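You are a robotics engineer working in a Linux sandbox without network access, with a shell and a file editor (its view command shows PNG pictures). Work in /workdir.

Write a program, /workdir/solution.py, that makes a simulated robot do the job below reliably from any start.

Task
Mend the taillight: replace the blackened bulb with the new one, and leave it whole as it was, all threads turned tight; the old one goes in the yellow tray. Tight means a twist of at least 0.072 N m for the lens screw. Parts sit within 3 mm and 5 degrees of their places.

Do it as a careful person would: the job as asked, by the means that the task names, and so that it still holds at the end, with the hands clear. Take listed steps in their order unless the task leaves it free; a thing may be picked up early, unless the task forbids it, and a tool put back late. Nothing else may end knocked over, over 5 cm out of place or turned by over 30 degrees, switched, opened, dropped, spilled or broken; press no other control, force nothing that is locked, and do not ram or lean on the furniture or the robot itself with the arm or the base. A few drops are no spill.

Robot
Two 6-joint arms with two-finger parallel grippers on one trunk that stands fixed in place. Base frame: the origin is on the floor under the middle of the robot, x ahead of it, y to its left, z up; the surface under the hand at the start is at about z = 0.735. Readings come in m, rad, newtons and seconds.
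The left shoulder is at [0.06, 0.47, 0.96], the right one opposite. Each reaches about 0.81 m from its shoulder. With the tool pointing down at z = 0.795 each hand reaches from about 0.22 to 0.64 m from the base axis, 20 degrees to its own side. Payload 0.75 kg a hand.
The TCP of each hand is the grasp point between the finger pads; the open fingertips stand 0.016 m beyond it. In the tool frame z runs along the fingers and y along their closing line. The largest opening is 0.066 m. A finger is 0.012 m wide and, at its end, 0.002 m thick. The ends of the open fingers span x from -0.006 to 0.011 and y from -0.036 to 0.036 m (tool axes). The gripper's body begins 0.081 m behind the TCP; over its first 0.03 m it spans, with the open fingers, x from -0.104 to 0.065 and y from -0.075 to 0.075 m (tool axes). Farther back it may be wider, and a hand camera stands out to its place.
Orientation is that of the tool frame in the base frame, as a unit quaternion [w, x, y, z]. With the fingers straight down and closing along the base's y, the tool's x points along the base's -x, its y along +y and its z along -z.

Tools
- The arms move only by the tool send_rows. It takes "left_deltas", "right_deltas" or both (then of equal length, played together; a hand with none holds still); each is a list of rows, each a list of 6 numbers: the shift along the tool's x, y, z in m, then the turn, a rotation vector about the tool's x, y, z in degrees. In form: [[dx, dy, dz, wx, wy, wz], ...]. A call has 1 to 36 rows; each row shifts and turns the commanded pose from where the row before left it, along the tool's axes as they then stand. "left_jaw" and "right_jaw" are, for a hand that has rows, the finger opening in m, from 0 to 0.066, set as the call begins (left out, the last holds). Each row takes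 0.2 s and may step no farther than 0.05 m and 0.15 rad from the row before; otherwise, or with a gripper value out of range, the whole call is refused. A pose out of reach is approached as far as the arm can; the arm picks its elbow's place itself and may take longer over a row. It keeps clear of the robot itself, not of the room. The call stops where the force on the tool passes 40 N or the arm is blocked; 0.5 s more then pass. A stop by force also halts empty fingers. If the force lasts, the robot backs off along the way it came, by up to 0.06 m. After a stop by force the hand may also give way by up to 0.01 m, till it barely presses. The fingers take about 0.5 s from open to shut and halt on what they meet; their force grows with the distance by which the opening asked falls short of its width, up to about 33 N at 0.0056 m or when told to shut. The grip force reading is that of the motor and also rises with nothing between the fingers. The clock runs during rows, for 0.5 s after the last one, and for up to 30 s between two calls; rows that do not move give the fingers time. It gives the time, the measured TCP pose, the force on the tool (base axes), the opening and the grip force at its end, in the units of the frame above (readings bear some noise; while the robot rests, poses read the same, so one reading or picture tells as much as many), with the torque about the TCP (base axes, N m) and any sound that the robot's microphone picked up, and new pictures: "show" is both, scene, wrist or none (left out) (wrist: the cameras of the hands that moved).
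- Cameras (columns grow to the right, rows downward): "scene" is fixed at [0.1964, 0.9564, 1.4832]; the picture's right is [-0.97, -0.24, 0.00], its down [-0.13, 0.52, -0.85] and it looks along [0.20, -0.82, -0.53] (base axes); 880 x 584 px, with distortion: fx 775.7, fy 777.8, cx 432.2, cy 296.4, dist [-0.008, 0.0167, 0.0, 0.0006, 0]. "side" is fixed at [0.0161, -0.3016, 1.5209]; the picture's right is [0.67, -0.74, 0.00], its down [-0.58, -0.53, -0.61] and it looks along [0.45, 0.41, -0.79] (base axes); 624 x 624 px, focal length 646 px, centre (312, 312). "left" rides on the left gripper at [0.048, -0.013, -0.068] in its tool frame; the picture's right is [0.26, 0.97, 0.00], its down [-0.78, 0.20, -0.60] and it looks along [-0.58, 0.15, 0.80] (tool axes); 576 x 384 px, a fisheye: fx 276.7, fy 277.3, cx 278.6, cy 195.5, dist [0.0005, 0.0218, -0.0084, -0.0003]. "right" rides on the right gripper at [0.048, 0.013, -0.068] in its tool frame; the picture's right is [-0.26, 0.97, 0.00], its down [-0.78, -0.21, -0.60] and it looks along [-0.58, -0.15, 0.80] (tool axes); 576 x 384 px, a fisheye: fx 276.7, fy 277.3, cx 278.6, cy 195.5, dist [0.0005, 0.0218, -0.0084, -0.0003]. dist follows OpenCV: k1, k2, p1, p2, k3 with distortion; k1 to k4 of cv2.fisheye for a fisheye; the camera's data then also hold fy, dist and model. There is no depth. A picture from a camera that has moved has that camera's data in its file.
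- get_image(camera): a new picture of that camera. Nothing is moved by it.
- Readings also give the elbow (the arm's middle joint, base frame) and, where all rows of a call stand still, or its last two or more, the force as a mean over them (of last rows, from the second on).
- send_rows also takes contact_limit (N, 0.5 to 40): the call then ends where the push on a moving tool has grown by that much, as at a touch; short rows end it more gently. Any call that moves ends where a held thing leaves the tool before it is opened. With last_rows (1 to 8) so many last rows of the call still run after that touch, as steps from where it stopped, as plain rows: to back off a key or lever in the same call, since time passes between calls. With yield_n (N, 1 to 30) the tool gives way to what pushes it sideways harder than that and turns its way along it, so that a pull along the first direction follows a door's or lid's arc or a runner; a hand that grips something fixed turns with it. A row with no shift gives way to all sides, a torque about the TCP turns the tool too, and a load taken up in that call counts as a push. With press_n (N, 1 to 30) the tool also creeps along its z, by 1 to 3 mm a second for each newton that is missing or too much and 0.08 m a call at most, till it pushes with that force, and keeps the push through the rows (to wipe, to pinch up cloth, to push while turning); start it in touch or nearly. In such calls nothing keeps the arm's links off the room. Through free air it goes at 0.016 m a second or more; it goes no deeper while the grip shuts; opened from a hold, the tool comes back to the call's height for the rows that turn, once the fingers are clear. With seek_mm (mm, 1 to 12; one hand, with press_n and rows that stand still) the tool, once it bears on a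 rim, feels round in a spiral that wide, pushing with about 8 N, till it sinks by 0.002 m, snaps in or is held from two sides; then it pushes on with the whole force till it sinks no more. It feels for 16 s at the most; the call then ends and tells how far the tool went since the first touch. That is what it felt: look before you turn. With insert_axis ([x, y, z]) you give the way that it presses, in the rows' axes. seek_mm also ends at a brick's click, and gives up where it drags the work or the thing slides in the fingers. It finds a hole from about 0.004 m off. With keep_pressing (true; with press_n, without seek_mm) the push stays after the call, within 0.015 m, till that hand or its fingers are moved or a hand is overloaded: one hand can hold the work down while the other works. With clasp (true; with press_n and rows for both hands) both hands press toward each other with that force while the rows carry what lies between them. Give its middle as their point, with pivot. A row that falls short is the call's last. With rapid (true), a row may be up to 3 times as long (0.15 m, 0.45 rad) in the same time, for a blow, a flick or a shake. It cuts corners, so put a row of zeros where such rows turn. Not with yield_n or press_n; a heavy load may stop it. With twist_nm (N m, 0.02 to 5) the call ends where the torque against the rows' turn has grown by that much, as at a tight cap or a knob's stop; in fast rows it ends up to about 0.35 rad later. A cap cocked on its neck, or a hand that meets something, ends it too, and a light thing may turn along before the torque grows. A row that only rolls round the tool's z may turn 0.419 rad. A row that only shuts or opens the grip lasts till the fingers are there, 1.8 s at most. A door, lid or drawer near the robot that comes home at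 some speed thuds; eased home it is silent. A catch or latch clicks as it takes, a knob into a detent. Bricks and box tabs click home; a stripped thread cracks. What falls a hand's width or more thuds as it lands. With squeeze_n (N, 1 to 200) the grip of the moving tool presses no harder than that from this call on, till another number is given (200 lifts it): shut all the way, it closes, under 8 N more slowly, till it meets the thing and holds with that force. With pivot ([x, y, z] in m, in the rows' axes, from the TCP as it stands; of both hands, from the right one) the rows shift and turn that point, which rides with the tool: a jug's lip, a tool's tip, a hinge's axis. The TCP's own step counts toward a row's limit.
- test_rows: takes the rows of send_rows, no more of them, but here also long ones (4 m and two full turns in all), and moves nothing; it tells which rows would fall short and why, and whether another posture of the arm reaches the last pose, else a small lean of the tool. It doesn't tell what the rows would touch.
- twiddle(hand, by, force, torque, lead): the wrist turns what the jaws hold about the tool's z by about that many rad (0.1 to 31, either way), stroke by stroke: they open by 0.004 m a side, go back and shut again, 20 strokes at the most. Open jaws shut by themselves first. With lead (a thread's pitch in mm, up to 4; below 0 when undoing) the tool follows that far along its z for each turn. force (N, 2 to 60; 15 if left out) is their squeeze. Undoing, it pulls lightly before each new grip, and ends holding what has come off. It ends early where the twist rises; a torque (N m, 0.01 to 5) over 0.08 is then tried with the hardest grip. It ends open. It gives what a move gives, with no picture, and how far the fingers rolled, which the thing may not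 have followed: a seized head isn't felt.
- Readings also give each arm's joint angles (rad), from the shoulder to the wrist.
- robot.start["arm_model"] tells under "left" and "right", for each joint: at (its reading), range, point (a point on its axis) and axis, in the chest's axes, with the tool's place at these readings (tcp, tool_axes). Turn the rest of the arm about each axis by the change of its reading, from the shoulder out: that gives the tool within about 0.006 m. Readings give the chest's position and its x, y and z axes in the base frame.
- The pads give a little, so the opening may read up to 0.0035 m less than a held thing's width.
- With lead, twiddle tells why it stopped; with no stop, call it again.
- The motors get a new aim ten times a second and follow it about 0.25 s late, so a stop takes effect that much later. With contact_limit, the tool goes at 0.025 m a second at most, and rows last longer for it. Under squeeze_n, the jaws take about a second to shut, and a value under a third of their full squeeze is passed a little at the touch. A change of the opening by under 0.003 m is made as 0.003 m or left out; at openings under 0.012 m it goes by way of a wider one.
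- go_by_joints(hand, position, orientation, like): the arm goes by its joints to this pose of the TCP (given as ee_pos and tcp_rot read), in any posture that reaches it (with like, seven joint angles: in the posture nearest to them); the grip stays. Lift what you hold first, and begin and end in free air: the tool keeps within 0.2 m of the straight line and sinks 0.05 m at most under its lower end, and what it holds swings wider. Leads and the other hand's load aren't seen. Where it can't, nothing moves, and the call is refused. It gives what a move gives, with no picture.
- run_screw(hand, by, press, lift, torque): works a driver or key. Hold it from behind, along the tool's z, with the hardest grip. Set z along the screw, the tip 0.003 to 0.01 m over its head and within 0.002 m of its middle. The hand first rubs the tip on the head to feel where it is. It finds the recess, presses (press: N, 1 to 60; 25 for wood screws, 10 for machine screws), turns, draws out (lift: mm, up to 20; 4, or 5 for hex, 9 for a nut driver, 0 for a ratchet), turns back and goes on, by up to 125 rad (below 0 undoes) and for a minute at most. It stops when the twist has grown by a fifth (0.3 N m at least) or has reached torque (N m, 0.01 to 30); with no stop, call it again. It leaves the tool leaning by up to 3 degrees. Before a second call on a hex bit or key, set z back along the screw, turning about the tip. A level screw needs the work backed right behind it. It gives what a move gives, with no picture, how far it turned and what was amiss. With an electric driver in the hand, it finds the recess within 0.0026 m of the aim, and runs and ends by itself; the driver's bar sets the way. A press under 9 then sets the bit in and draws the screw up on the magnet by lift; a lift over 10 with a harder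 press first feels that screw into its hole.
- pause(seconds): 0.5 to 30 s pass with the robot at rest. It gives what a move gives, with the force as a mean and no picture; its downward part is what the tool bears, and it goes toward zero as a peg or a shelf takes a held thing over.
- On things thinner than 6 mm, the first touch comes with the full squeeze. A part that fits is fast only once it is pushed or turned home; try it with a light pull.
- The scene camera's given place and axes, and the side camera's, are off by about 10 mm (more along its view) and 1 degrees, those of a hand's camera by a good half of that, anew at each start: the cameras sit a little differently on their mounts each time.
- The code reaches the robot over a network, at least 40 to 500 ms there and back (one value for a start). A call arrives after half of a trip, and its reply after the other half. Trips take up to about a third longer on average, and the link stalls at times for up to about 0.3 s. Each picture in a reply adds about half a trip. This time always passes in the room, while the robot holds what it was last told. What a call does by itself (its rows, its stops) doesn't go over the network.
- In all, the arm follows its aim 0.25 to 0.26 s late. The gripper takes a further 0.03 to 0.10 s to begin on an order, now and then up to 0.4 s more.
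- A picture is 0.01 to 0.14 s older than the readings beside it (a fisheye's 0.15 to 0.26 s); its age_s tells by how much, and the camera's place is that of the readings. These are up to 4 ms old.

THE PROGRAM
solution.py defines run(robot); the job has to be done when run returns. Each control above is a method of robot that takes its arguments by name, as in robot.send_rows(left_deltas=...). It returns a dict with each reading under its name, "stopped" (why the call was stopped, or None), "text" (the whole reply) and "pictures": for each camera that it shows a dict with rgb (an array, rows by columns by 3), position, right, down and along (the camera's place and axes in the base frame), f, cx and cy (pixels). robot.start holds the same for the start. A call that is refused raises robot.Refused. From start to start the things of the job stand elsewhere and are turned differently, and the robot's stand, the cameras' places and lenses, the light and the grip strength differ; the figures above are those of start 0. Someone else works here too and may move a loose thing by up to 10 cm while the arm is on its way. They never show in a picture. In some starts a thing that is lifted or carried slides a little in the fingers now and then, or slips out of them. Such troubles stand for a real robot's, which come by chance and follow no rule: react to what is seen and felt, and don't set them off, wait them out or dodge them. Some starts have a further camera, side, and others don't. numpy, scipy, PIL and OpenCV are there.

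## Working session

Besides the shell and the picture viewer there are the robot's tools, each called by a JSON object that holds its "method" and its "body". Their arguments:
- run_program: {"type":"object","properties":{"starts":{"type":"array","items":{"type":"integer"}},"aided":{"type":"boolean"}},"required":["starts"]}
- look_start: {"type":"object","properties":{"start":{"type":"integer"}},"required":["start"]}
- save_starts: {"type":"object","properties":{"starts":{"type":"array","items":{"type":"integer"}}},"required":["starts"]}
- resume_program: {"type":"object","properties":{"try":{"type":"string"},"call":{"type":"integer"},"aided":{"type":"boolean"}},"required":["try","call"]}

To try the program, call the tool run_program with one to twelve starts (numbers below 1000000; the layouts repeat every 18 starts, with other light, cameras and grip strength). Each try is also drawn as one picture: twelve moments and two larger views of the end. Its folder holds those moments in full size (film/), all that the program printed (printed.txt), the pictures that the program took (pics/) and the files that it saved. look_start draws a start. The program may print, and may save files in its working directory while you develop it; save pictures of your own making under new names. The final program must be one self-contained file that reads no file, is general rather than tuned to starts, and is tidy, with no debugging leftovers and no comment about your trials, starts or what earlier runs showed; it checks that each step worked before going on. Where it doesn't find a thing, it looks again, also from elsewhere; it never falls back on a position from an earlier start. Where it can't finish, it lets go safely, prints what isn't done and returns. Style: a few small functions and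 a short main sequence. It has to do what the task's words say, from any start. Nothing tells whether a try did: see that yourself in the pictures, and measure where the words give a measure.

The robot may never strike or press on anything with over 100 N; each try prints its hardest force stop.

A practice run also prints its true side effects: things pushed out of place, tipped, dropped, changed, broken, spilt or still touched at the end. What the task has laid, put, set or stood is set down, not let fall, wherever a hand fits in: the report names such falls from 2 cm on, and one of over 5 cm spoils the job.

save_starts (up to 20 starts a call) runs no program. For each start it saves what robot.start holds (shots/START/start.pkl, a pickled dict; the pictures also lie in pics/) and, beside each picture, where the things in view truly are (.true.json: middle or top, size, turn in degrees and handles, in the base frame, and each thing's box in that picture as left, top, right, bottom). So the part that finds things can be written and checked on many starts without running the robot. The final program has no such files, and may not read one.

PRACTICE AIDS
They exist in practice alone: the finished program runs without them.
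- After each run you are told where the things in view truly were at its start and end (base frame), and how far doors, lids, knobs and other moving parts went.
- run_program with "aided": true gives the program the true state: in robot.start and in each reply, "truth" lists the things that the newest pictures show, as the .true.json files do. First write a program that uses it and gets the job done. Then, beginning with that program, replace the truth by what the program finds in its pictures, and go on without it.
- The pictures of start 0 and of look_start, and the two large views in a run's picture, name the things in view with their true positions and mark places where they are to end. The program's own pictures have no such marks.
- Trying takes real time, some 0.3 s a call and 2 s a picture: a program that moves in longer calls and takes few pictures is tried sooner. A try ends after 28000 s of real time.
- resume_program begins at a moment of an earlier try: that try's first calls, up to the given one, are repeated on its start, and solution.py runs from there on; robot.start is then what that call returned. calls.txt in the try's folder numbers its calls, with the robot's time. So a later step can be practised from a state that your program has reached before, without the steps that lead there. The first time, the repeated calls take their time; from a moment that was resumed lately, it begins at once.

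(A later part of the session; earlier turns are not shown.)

View /workdir/view/a.png

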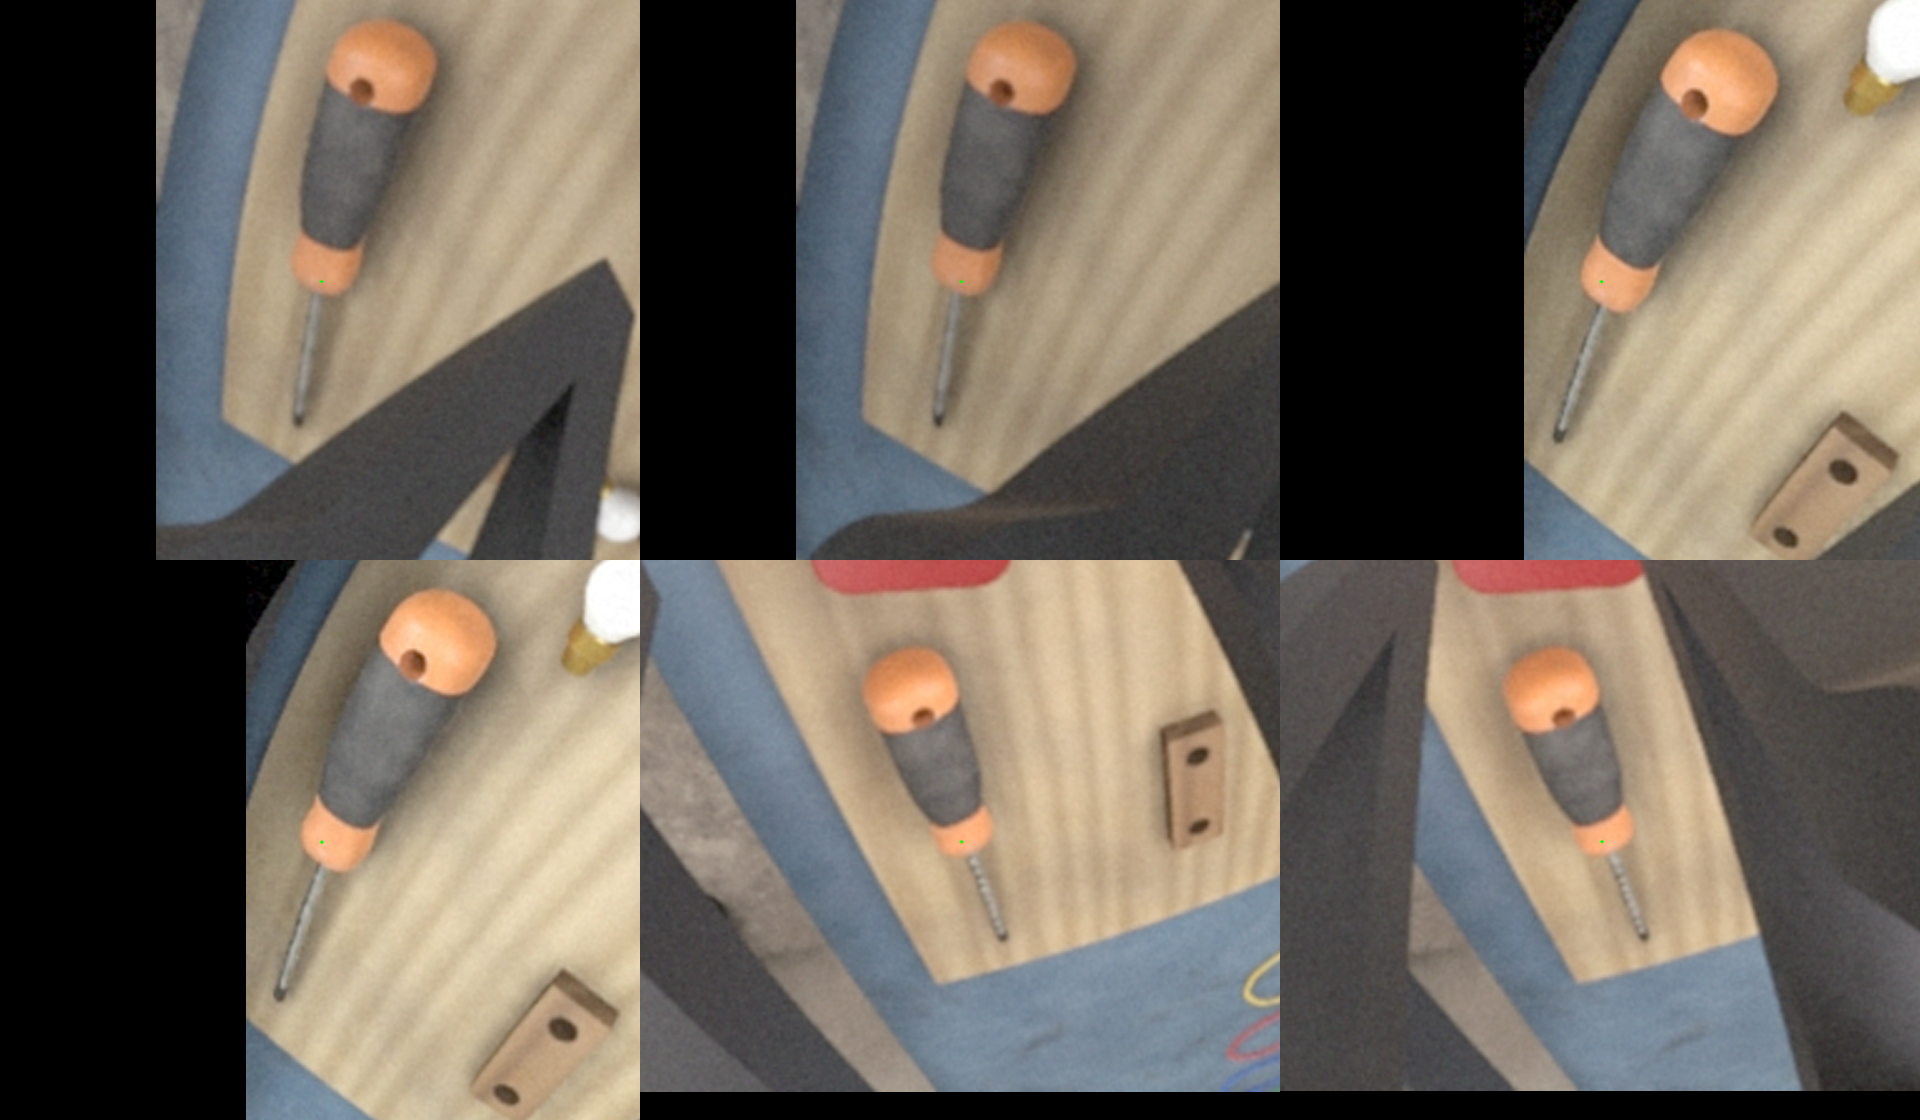

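```bash
cd /workdir; cd dev; wc -l core.py vision.py steps.py dbg.py; cat fin.sh mk.sh
```

```text
  218 core.py
  364 vision.py
  824 steps.py
   72 dbg.py
 1478 total
#!/bin/bash
# clean build -> /workdir/solution.py
cd /workdir/dev; cat core.py vision.py steps.py | grep -vE '^\s*(log|log_stroke|lift_truth|bulb_truth|experiment)\(|if VERBOSE' | sed 's/PINCH_PUSH()/27/; s/STRAY(tray)/tray/' > ../solution.py; python3 -m py_compile ../solution.py; python3 -m pyflakes ../solution.py 2>/dev/null; wc -l ../solution.py
#!/bin/bash
cd /workdir/dev; cat $(for f in "$@"; do echo $f.py; done) > ../solution.py; python3 -m py_compile ../solution.py
```

```bash
cd /workdir/dev; cat core.py
```

```text
"""Mend the taillight: lens off, old bulb into the tray, new bulb in, lens on, both screws tight."""
import re
from contextlib import suppress
from itertools import chain, islice, product
from types import SimpleNamespace

import cv2
import numpy as np
from numpy.linalg import inv, norm
from scipy.ndimage import (binary_closing, binary_fill_holes, binary_opening, distance_transform_edt, gaussian_filter,
                           label, map_coordinates, maximum_filter, minimum_filter)
from scipy.optimize import least_squares
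from scipy.spatial.transform import Rotation


class Trouble(Exception):
    """A step cannot be finished."""


# ---------------------------------------------------------------- geometry

X, Y, Z = np.eye(3)


def frame(position=(0, 0, 0), turn=(0, 0, 0)):
    """A pose from a position and a rotation vector."""
    pose = np.eye(4)
    pose[:3, :3], pose[:3, 3] = cv2.Rodrigues(np.array(turn, float))[0], position
    return pose


def apply(pose, points):
    return np.asarray(points) @ pose[:3, :3].T + pose[:3, 3]


def rotvec(pose):
    return Rotation.from_matrix(pose[:3, :3]).as_rotvec()


def unit(vector):
    return vector / (norm(vector, axis=-1, keepdims=True) + 1e-12)


def swing(start, end):
    """The least turn that takes one direction to another."""
    return frame(turn=unit(np.cross(start, end)) * np.arccos(np.clip(start @ end, -1, 1)))


def bearing(vector):
    return np.arctan2(vector[1], vector[0])


def grid(*axes):
    return np.stack(np.meshgrid(*axes), -1).reshape(-1, len(axes))


def down(position, heading=0.0, tilt=0.0):
    """The tool pointing down and tilted towards a heading; its camera is on the side that it comes from."""
    return frame(position, heading * Z) @ frame(turn=(np.pi - tilt) * Y)


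# ---------------------------------------------------------------- arms

JOINTS = [0, 1, 3, 4, 5, 6]
AXES = np.array([Z, Y, Y, Z, Y, Z])
LINKS = np.array([0 * Z, [0.0595, 0, 0.3], 0.3 * Z, 0 * Z, 0 * Z, 0.2 * Z])
LOWEST = np.array([-3.0, -1.7, 0.5, -2.4, 0.22, -2.95])          # clear of the stops and of the straight postures
HIGHEST = np.array([3.0, 1.2, 3.0, 2.4, 2.1, 2.95])
FRICTION = np.array([0.003, 0.013, 0.008, 0.004, 0.005, 0.004])   # rad by which a joint trails its aim
SAG = np.array([0, -0.019, -0.006, 0, 0, 0])                      # rad by which its aim makes up for the weight
STIFFNESS = np.array([140, 160, 140, 30, 30, 10.0])               # N m / rad
TIP = 0.016                                                       # fingertips beyond the TCP
MOUNTS = {"left": frame([0.0475, -0.0127, -0.068], [-0.5436, -0.4177, 1.2641]),
          "right": frame([0.0475, 0.0127, -0.068], [-0.4479, -0.5828, 1.7599])}


class Arm:
    """One arm and its camera. `aim` holds the commanded joint angles, `offsets` what their readings lack."""

    def __init__(self, robot, name):
        self.robot, self.name, self.reading = robot, name, robot.start
        model = robot.start["arm_model"][name]
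        self.shoulder = np.add(model["point"][1], robot.start["chest position"])
        self.side = np.sign(self.shoulder[1])
        self.signs = np.where(AXES[:, 2], np.sign(model["axis"][0][2]), 1)
        self.mount, self.offsets, self.shut, self.heard = MOUNTS[name], np.zeros(6), False, []
        self.aim, self.sag = self.angles(), SAG

    def read(self, key):
        return np.array(self.reading[f"{self.name}_{key}"])

    def gap(self):
        return float(self.read("finger_gap"))

    def angles(self):
        return self.read("joint angles")[JOINTS] * self.signs

    def chain(self, joints):
        pose = frame(self.shoulder)
        for axis, link, angle in zip(AXES, LINKS, joints):
            pose = pose @ frame(turn=angle * axis) @ frame(link)
        return pose

    def pose(self, joints=None):
        """Where the tool truly is at these joint readings, or now."""
        return self.chain((self.angles() if joints is None else joints) + self.offsets)

    def joints(self, target):
        """The joint readings at which the tool is at a pose."""
        wrist, upper, fore = apply(target, -LINKS[5]) - self.shoulder, norm(LINKS[1]), norm(LINKS[2])
        bend = np.arccos(np.clip((wrist @ wrist - upper ** 2 - fore ** 2) / (2 * upper * fore), -1, 1))
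        lift = np.arctan2(norm(wrist[:2]), wrist[2]) - np.arctan2(fore * np.sin(bend), upper + fore * np.cos(bend))
        crank = np.arctan2(LINKS[1, 0], LINKS[1, 2])
        hand = inv(frame(turn=bearing(wrist) * Z) @ frame(turn=(lift + bend) * Y)) @ target
        turns = bearing(hand[:, 2]), np.arccos(np.clip(hand[2, 2], -1, 1)), bearing(hand[2, :2] * [-1, 1])
        return np.r_[bearing(wrist), lift - crank, bend + crank, turns] - self.offsets

    def margin(self, *targets):
        """By how many rad the joints keep inside their working range at all these poses."""
        joints = np.array([self.joints(target) for target in targets])
        return min((joints - LOWEST).min(), (HIGHEST - joints).min())

    def checked(self, target):
        if self.margin(target) < -0.08:
            raise Trouble(f"the {self.name} arm cannot reach {target[:3, 3].round(3)}")
        return self.joints(target)

    def call(self, control, **arguments):
        try:
            self.reading = control(**arguments)
        except self.robot.Refused as refusal:
            raise Trouble(f"the {self.name} arm refused: {refusal}")
        self.heard += re.findall("heard: (.*)", self.reading["text"])
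        if self.reading["stopped"]:
            self.aim = self.angles()
            raise Trouble(f"the {self.name} arm stopped: {self.reading['stopped']}")

    def send(self, path, jaw=None, **options):
        """Run through joint aims, a row each."""
        if jaw is not None:
            options[f"{self.name}_jaw"], self.shut = float(jaw), jaw == 0
        for first in range(0, len(path), 36):
            poses = [self.chain(joints) for joints in [self.aim, *path[first:first + 36]]]
            steps = [inv(a) @ b for a, b in zip(poses, poses[1:])]
            rows = [np.round(np.r_[step[:3, 3], np.degrees(rotvec(step))], 8).tolist() for step in steps]
            self.call(self.robot.send_rows, **{f"{self.name}_deltas": rows}, **options)
            self.aim = path[first:first + 36][-1]

    def towards(self, goal, rate=0.1):
        """Joint aims from the present one to a goal, at so many rad a row."""
        change = np.abs(goal - self.aim)
        return list(np.linspace(self.aim, goal, int(max(change[:3].sum() * 1.6, change.sum()) / rate) + 2)[1:])

    def go(self, goal, rate=0.1):
        self.send(self.towards(goal, rate) + [goal])

    def roll_to(self, wrist, **options):
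        self.send(self.towards(np.r_[self.aim[:5], wrist], 0.41), **options)

    def travel(self, target):
        """Go to a pose through free air, by the joints."""
        goal, like = self.checked(target) + SAG, np.zeros(7)
        pose, like[JOINTS] = self.chain(goal), goal * self.signs
        turn = np.roll(Rotation.from_matrix(pose[:3, :3]).as_quat(), 1)
        self.call(self.robot.go_by_joints, hand=self.name, position=pose[:3, 3].tolist(), orientation=turn.tolist(),
                  like=like.tolist())
        self.aim, self.sag = goal, SAG

    def meant(self):
        """The pose at which the aim leaves the tool in free air."""
        return self.pose(self.aim - self.sag)

    def move(self, target):
        """Go to a pose, the TCP on a straight line and each joint helped over its friction."""
        start, goal, ends = self.aim - self.sag, self.checked(target), (self.meant()[:3, 3], target[:3, 3])
        count, path = int(max(norm(np.subtract(*ends)) / 0.02, np.abs(goal - start).sum() / 0.1)) + 2, []
        for joints, point in zip(np.linspace(start, goal, count)[1:], np.linspace(*ends, count)[1:]):
            pose = self.pose(joints)
            path.append(self.checked(frame(point - pose[:3, 3]) @ pose))
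        pushed = path + self.sag + FRICTION * np.clip(np.diff([self.angles(), *path], axis=0) / 0.003, -1, 1)
        self.send([*self.towards(pushed[0]), *pushed[1:], pushed[-1], pushed[-1], goal + self.sag])

    def rise(self, height):
        self.move(frame(height * Z) @ self.meant())

    def reach(self, target, across=0.0015, upright=0.002, tries=5):
        """Come to rest at a pose, learning by how much the joints sag there."""
        for _ in range(tries):
            self.move(target)
            error, miss = self.pose()[:3, 3] - target[:3, 3], self.joints(target) - self.angles()
            if VERBOSE: print("   miss", (miss * 1e3).round(0), "err", (error * 1e3).round(1), "sag", (self.sag * 1e3).round(0))
            if norm(error[:2]) < across and abs(error[2]) < upright:
                return
            self.sag = np.clip(self.sag + 0.5 * miss / max(1, norm(error) / 0.008), SAG - 0.02, SAG + 0.02)
        if norm(error) > 0.006:
            raise Trouble(f"the {self.name} hand does not get to {target[:3, 3].round(3)}")

    def loaded(self, force, aim):
        """The joint aims at which the tool, held where it is, pushes downward by so much more than at this aim."""
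        sink = np.array([self.pose()[2, 3] - self.pose(self.angles() + 1e-4 * e)[2, 3] for e in np.eye(6)]) / 1e-4
        return aim + sink * force / STIFFNESS

    def press(self, force):
        self.go(self.loaded(force, self.aim), 0.03)

    def sway(self, goal, rows):
        """Go slowly to a joint aim, swaying from the waist so that what the hand holds does not stick."""
        swings = np.outer(0.008 * np.sin(np.arange(rows) * np.pi / 3), np.eye(6)[0])
        self.send([*(np.linspace(self.aim, goal, rows) + swings), goal, goal])

    def grip(self, opening, squeeze=200, rows=1):
        """Set the jaws and tell their gap."""
        self.send([self.aim] * rows, opening, squeeze_n=squeeze)
        return self.gap()

    def look(self):
        self.send([self.aim] * 2, show="wrist")
        return View(self.reading["pictures"][self.name], self)
```

```bash
cd /workdir/dev; cat steps.py | head -420
```

```text
# ---------------------------------------------------------------- looking round

HALF = frame(turn=np.pi * Z)
TRIES = 3
SAFE = 0.88                                                      # height of the TCP for travelling
NEAREST = 0.285                                                  # least x at which both hands have room to work
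BENCH = [[0.42, -0.05], [0.32, 0.15], [0.38, -0.22], [0.33, 0.33]]     # places to look at for what is lost
STANCES = [(0.14, 0, 0.1, 0), (0.09, 0, 0.1, 1.5), (0.1, 0, 0.1, 2.7), (0.09, 0, 0.1, -1.5),     # distance, veer, tilt, roll
           (0.13, -0.6, 0.5, 0), (0.12, 0.6, 0.5, 0), (0.12, 0.5, 0.85, 2), (0.13, 0, 0.65, 0)]


def retried(step):
    """Make a step let go after a trouble and begin again with a new look."""
    def attempts(bench, *arguments):
        for _ in range(TRIES):
            try:
                log("==", step.__name__, max(arm.reading["clock"] for arm in bench.arms))
                return step(bench, *arguments)
            except Trouble as trouble:
                print(f"{step.__name__}: {trouble}")
                for arm in bench.arms:
                    let_go(arm)
        raise Trouble(f"{step.__name__} failed {TRIES} times")
    return attempts


def lift_clear(arm, height=SAFE):
    if arm.pose()[2, 3] < height - 0.01:
        arm.rise(height - arm.pose()[2, 3] + 0.005)


def park(arm):
    rest = down([0.22, 0.38 * arm.side, 1.0], -0.5 * arm.side)
    if norm(arm.pose() - rest) > 0.3:
        lift_clear(arm)
        arm.travel(rest)


def look_at(arm, point, distance, veer=0.0, tilt=0.1, roll=0.0):
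    """A view of a point from the arm's own side, tilted as far as its reach needs; None if there is no such pose."""
    heading = bearing(point - arm.shoulder) - arm.side * veer
    for more in np.arange(0, 0.7, 0.1):
        target = down(point, heading, tilt + more) @ frame(turn=roll * Z) @ frame([0.3 * distance - 0.023, 0, -distance])
        if arm.margin(target) > 0.05:
            lift_clear(arm, min(SAFE, target[2, 3]))
            arm.travel(target)
            return arm.look()


def vantages(arm, points, distance=0.22):
    """Views of these places on the bench, then the same from other sides."""
    for veer, roll in ((0, 0), (0.5, 0.6), (-0.3, -1.2)):
        for point in points:
            view = look_at(arm, np.r_[point[:2], BOARD], distance, veer, roll=roll)
            if view is not None:
                yield view


def find_lens(arm, guess):
    """The rough pose of the lens, on the body or off it."""
    arm.grip(0.066)
    for view in vantages(arm, [guess, *BENCH]):
        rays = see_screws(view, view.tool[:, 3], 0.25)
        if rays is not None:
            lens = lens_between(view, rays)
            if abs(lens[2, 3] - TOP) < 0.05:
                return lens
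    raise Trouble("the lens is not to be seen")


def solve_offsets(arm, mount, lens, sights):
    """The joint offsets and the lens's pose that explain the sights of its screws, and each sight's error."""
    def placed(values):
        return frame([*values[6:8], TOP], values[8] * Z)

    def errors(values):
        heads = apply(placed(values), np.outer(SCREWS, X) + HEAD * Z)
        return np.array([np.cross(apply(inv(arm.chain(joints + values[:6]) @ mount), heads), rays)
                         for joints, rays in sights])

    values, spread = np.r_[np.zeros(6), lens[:2, 3], bearing(lens[:, 0])], np.array([0.002, 0.01, 0.01, 0.05, 0.05, 0.05])
    for loss in ("soft_l1", "cauchy"):
        values = least_squares(lambda v: np.r_[errors(v).ravel() / 0.0006, v[:6] / spread], values, loss=loss, x_scale=0.01).x
    return values[:6], placed(values), norm(errors(values), axis=-1).max(1)


def sight_screws(arm, middle, *stance):
    """A view of the lens and the rays to its screws, with a second try that has it lower in the picture; or None."""
    point = middle
    for _ in range(2):
        view = look_at(arm, point, *stance)
        if view is None:
            return None
        rays, point = see_screws(view, middle, 0.09), middle + 0.025 * view.tool[:3, 0]
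        if rays is not None:
            return view, rays


def calibrate(arm, guess):
    """Find how the camera sits and what the joint readings lack, from views of the closed taillight. Gives its pose."""
    for _ in range(2):
        lens, views, sights = find_lens(arm, guess), [], []
        for view, rays in filter(None, (sight_screws(arm, np.r_[lens[:2, 3], TOP], *stance) for stance in STANCES)):
            order = 1 if lens_between(view, rays)[:, 0] @ lens[:, 0] > 0 else -1
            sights.append((view.joints, rays[::order] @ view.camera[:3, :3]))
            views.append(view)
            if len(views) < 6:
                arm.grip(0.025)
                views.append(arm.look())
                arm.grip(0.066)
        if len(sights) >= 5:
            mount, share = fit_mount(MOUNTS[arm.name], views)
            offsets, lens, errors = solve_offsets(arm, mount, lens, sights)
            log("calibrate", arm.name, share, (mount - MOUNTS[arm.name])[:3, 3] * 1e3, np.degrees(offsets), errors * 1e3, lens[:2, 3], np.degrees(bearing(lens[:, 0])))
            if share > 0.5 and np.sum(errors < 0.002) >= max(5, len(sights) - 1):
                arm.mount, arm.offsets = mount, offsets
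                return lens
    raise Trouble(f"the {arm.name} arm's pictures do not agree")


def align(arms, lenses):
    """Turn each arm's frame about its waist until both see the taillight in the same place. Gives that pose."""
    def turned(angles):
        return [frame(arm.shoulder, angle * Z) @ frame(-arm.shoulder) @ lens for arm, angle, lens in zip(arms, angles, lenses)]

    angles = least_squares(lambda a: np.r_[np.subtract(*turned(a))[:2, 3] / 0.002, a / 0.03], [0, 0], loss="cauchy").x
    for arm, angle in zip(arms, angles):
        arm.offsets[0] += angle
    log("align", np.degrees(angles))
    return turned(angles)[1]


def close_views(arm, point, distance=0.08, rolls=(-0.9, 0.9)):
    """Views of a point from close by, with the camera on several sides of it."""
    arm.grip(0.066)
    views = [look_at(arm, point, distance, roll=roll) for roll in rolls]
    if None in views:
        raise Trouble(f"the {arm.name} arm cannot look at {point.round(3)}")
    return views


def level(pose, height=None):
    return frame([*pose[:2, 3], height or pose[2, 3]], bearing(pose[:, 0]) * Z)


def facing(pose, like):
    """The pose, or its half turn if that points more like another."""
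    return pose if pose[:, 0] @ like[:, 0] > 0 else pose @ HALF


def across(pose):
    """The pose with its x axis to the robot's right."""
    return facing(pose, frame(turn=-np.pi / 2 * Z))


def measure_lens(arm, guess):
    """The exact pose of the lens, turned as near as may be to the guess."""
    for attempt in range(4):
        lens = find_lens(arm, guess[:, 3]) if attempt else level(guess)
        views = close_views(arm, lens[:3, 3])
        lens, share = fit(views, LENS, search(views[0], LENS, lens, 0.012, 0.07), rise=0.006)
        log("lens", arm.name, share, lens[:3, 3], np.degrees(bearing(lens[:, 0])), np.degrees(lens[:2, 2]))
        if share > 0.6 - 0.04 * attempt:
            return facing(lens, guess)
    raise Trouble("the lens cannot be made out")


def measure_body(arm, guess):
    """The exact pose of the open taillight, turned as near as may be to the guess, and the views that gave it."""
    places_near = [guess[:2, 3] + shift for shift in ([0, 0], [0, 0.08], [0, -0.08])]
    for body in chain([guess], (pose for view in vantages(arm, places_near) for pose in see_bodies(view))):
        if norm((body - guess)[:2, 3]) < 0.15:
            with suppress(Trouble):
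                views = close_views(arm, body[:3, 3] - 0.02 * Z)
                fits = [fit(views, BODY, search(views[0], BODY, body @ turn, 0.012, 0.07)) for turn in (np.eye(4), HALF)]
                body, share = max(fits, key=lambda found: found[1])
                log("body", arm.name, share, body[:3, 3], np.degrees(bearing(body[:, 0])), np.degrees(body[:2, 2]))
                if share > 0.5:
                    return facing(level(body, TOP), guess), views
    raise Trouble("the taillight's body cannot be made out")


def survey(arm, points):
    arm.grip(0.066)
    return bare_ground(list(islice(vantages(arm, points), len(points) + 2)))


def under(pose, half_x, half_y):
    """Map of a rectangle about a pose."""
    return (np.abs(apply(inv(pose), MAP)[..., :2]) < [half_x, half_y]).all(-1)


def places(near, height, *needs):
    """Level poses for which each (map, half length, half width) has room; the roomiest and nearest come first."""
    points, yaws, room = MAP[::6, ::6].reshape(-1, 3), np.array([0, 0.2, -0.2, 0.4, -0.4]), 0.015
    for bare, half_x, half_y in needs:
        depth = (distance_transform_edt(bare) - distance_transform_edt(~bare)) * PITCH
        area = grid(np.linspace(-half_x, half_x, 15), np.linspace(-half_y, half_y, 7), [0])
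        cells = [(points[:, None] + apply(frame(turn=(yaw - np.pi / 2) * Z), area) - MAP[0, 0]) / PITCH for yaw in yaws]
        room = np.minimum(room, nearest(depth, np.array(cells)[..., :2]).min(-1))
    worth = room - 0.05 * norm(points[:, :2] - near[:2], axis=1) - 0.01 * np.abs(yaws)[:, None]
    for turn, k in zip(*np.unravel_index(np.argsort(-worth, axis=None), worth.shape)):
        if room[turn, k] > -0.015:
            yield frame(points[k] + height * Z, (yaws[turn] - np.pi / 2) * Z)


def first(choices, lack):
    for choice in choices:
        return choice
    raise Trouble(lack)


@retried
def get_ready(bench):
    """Calibrate both arms, note the taillight's place and choose a bare one where both hands can work on it."""
    left, right = arms = bench.arms
    lenses = []
    for arm in arms:
        lenses.append(calibrate(alone(bench, arm), lenses[0][:2, 3] if lenses else [0.4, 0]))
    bench.light = align(arms, lenses)
    board, table = np.logical_or(survey(right, [[0.33, -0.12], [0.33, 0.0]]),
                                 survey(alone(bench, left), [[0.33, 0.08], [0.3, 0.25], [0.44, 0.14]]))
    board |= under(bench.light, 0.085, 0.055)
    spots = places([0.33, 0.03], TOP, (board, 0.07, 0.045), (binary_closing(board | table, iterations=7), 0.135, 0.02))
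    bench.spot = first((spot for spot in spots if spot[0, 3] > NEAREST and right.margin(spot @ HOLD, spot @ PIN) > 0.1
                        and left.margin(spot @ PULL, spot @ down(0.06 * Z), spot @ down(0.06 * Z, np.pi)) > 0.1),
                       "there is no room to work in")
    log("spot", bench.spot[:2, 3], np.degrees(bearing(bench.spot[:, 0])))


# ---------------------------------------------------------------- taking and putting

def alone(bench, worker):
    """Park the other arm, and give this one."""
    other, = (arm for arm in bench.arms if arm is not worker)
    try:
        park(other)
    except Trouble:
        park(worker)
        park(other)
    return worker


def hover(arm, target, height=0.05):
    lift_clear(arm, min(SAFE, target[2, 3] + height))
    arm.travel(frame(height * Z) @ target)


def take(arm, width, squeeze):
    gap = arm.grip(0, squeeze, 3)
    log("take", arm.name, gap)
    if abs(gap - width) > 0.004:
        raise Trouble(f"the {arm.name} hand has not got hold")


def release(arm):
    """Ease off, open the fingers if they are shut, and lift them clear."""
    if arm.pose()[2, 3] < SAFE:
        arm.go(arm.angles() + arm.sag, 0.03)
        if arm.shut:
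            arm.grip(min(arm.gap() + 0.016, 0.066), rows=2)
        arm.rise(0.06)


def set_down(arm, target, force=4):
    arm.reach(frame(0.006 * Z) @ target, 0.001, 0.002, 5)
    arm.move(target)
    arm.press(force)
    log("set", (arm.pose() - target)[:3, 3] * 1e3, arm.gap())
    release(arm)


def let_go(arm):
    """After a trouble: lower what the hand still holds until it stands, and release it."""
    with suppress(Trouble):
        arm.go(arm.aim)
    with suppress(Trouble):
        while arm.shut and arm.gap() > 0.015 and arm.meant()[2, 3] > max(TABLE, arm.pose()[2, 3] - 0.008):
            arm.rise(-0.006)
    with suppress(Trouble):
        release(arm)


# ---------------------------------------------------------------- the lens

HEIGHT = 0.043     # of the lens
WIDTH = 0.0555     # gap of the fingers on the lens
LEAN = 0.96        # tilt of the hands where both work on the taillight
OVER = TOP + 0.06  # height of the TCP at which a held lens clears the body
RIM = down([0.02, 0, -0.0345], np.pi, LEAN) @ frame([-0.0086, 0, -TIP])     # the right fingers just over the body's rim
LIFT = down([-0.008, 0, -0.004], 0, 0.87)                                   # the left hand on the lens beside them


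def lens_grasp(arm, *lenses):
    """The least tilted hold across the lens, in its frame, that the arm reaches at all these poses; or None."""
    for tilt, heading in product(np.arange(0, 0.9, 0.1), [0, np.pi]):
        grasp = down(-0.004 * Z, heading, tilt)
        if arm.margin(*[frame(rise * Z) @ lens @ grasp for lens in lenses for rise in (0, 0.07)]) > 0.1:
            return grasp


def take_lens(arm, lens, grasp, squeeze=15):
    """Grip the lens after a last look at it. Gives how it lies in the tool frame."""
    if grasp is None:
        raise Trouble("the lens is out of reach")
    hover(arm, lens @ grasp, 0.07)
    arm.reach(frame(0.04 * Z) @ lens @ grasp, 0.003, 0.004)
    view = arm.look()
    seen, share = fit([view], LENS, search(view, LENS, lens, 0.008, 0.07))
    log("pre", arm.name, share, (seen - lens)[:3, 3] * 1e3, np.degrees(bearing(seen[:, 0]) - bearing(lens[:, 0])))
    if share < 0.45:
        raise Trouble("the lens is not where it was")
    lens = level(seen)
    arm.reach(frame(0.022 * Z) @ lens @ grasp)
    arm.reach(lens @ grasp)
    take(arm, WIDTH, squeeze)
    held = inv(arm.pose()) @ lens
    held[1, 3] = 0
    return held


def held_lens(arm, held):
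    """How the lens lies in the tool frame now; it may have slid in the fingers."""
    view = arm.look()
    guesses = [view.tool @ held @ frame(-sunk * Z, tip * Y) for sunk, tip in product((0, 0.005, 0.01, 0.015), (0, -0.1, 0.1))]
    lens, share = max((fit([view], LENS, search(view, LENS, guess, 0.004, 0.035), 0.05) for guess in guesses),
                      key=lambda found: found[1])
    log("in hand", share, (inv(view.tool) @ lens - held)[:3, 3] * 1e3, np.degrees(rotvec(inv(view.tool @ held) @ lens)))
    if share < 0.65:
        raise Trouble("the lens has slipped in the fingers")
    return inv(view.tool) @ lens


def pass_over(arm, target, height):
    """Take what the hand holds over to a pose, with the TCP at this height."""
    arm.rise(height - arm.meant()[2, 3])
    arm.move(frame((height - target[2, 3]) * Z) @ target)


@retried
def carry(bench, goal):
    """Carry the closed taillight by its lens to a goal."""
    for _ in range(3):
        grasps = [(arm, lens_grasp(arm, bench.light, goal)) for arm in bench.arms]
        able = sorted([(grasp[2, 2], k) for k, (_, grasp) in enumerate(grasps) if grasp is not None])
        arm = alone(bench, bench.arms[first(able, "the taillight is out of reach")[1]])
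        lens = bench.light = level(measure_lens(arm, bench.light))
        if norm((lens - goal)[:2, 3]) < 0.008 and lens[:, 0] @ goal[:, 0] > np.cos(0.06):
            return
        held = take_lens(arm, lens, lens_grasp(arm, lens, goal))
        bench.home = lens if bench.home is None else bench.home
        try:
            pass_over(arm, goal @ inv(held), OVER - 0.008)
            set_down(arm, goal @ inv(held))
        finally:
            bench.light = level(arm.pose() @ held, TOP)
    raise Trouble("the taillight does not stay where it is put")


def lift_lens(bench, lens):
    """Lift the lens with the left hand; if the body comes along, the right fingers hold it back by its rim. Gives how
    the lens lies in the tool frame, or None if it stays on."""
    left, right = bench.arms
    held = take_lens(alone(bench, right), lens, RIM, 8)
    lens = level(right.pose() @ held, TOP)
    bench.light = facing(lens, bench.light)
    right.grip(WIDTH + 0.006)
    held, heights = take_lens(left, lens, LIFT, 25), np.array([arm.pose()[2, 3] for arm in bench.arms])
    hovering, start = right.aim, left.meant()
    lift_truth(bench, "pinned")
    for force, height in ((0, 0.028), (8, 0.038), (16, 0.05)):
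        right.go(right.loaded(force, hovering), 0.04)
        left.sway(left.checked(frame(height * Z) @ start) + left.sag, 25)
        risen = [arm.pose()[2, 3] for arm in bench.arms] - heights
        lift_truth(bench, force, risen * 1e3)
        if risen[0] - max(risen[1], 0) > 0.016 + 0.002 * (force > 0):
            left.rise(OVER - left.meant()[2, 3])
            lift_truth(bench, "up")
            return held
    let_go(left)
    release(right)


@retried
def take_off_lens(bench):
    """Stand the lens, with its loose screws in it, on a bare place. Tells whether the body has stayed behind."""
    left, right = bench.arms
    _, table = survey(alone(bench, left), [[0.3, 0.33], [0.3, 0.2]])
    rests = places([0.3, 0.28], TABLE + HEIGHT, (table & ~under(bench.light, 0.17, 0.08), 0.07, 0.04))
    rest = first((rest for rest in rests if left.margin(rest @ LIFT, frame(0.07 * Z) @ rest @ LIFT) > 0.1),
                 "there is no room for the lens")
    lens = across(measure_lens(left, bench.lens))
    if norm((lens - bench.light)[:2, 3]) < 0.11 and lens[2, 3] > TOP - 0.005:
        held = lift_lens(bench, level(lens))
        if held is None:
            return False
    else:
        held = take_lens(left, level(lens), lens_grasp(left, rest, lens))
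    try:
        pass_over(left, rest @ inv(held), OVER)
        release(right)
        set_down(left, rest @ inv(held))
    finally:
        bench.lens = level(left.pose() @ held, TABLE + HEIGHT)
    bench.lens = measure_lens(alone(bench, left), bench.lens)
    return bench.lens[2, 3] < TABLE + HEIGHT + 0.0035


@retried
def put_on_lens(bench):
    """Set the lens on the body with its screws in their posts."""
    left = alone(bench, bench.arms[0])
    if norm((bench.lens - bench.light)[:2, 3]) < 0.1:
        take_off_lens(bench)
    bench.light, _ = measure_body(left, bench.light)
    body, lens = across(bench.light), across(measure_lens(left, bench.lens))
    held = take_lens(left, lens, lens_grasp(left, lens, body))
    try:
```

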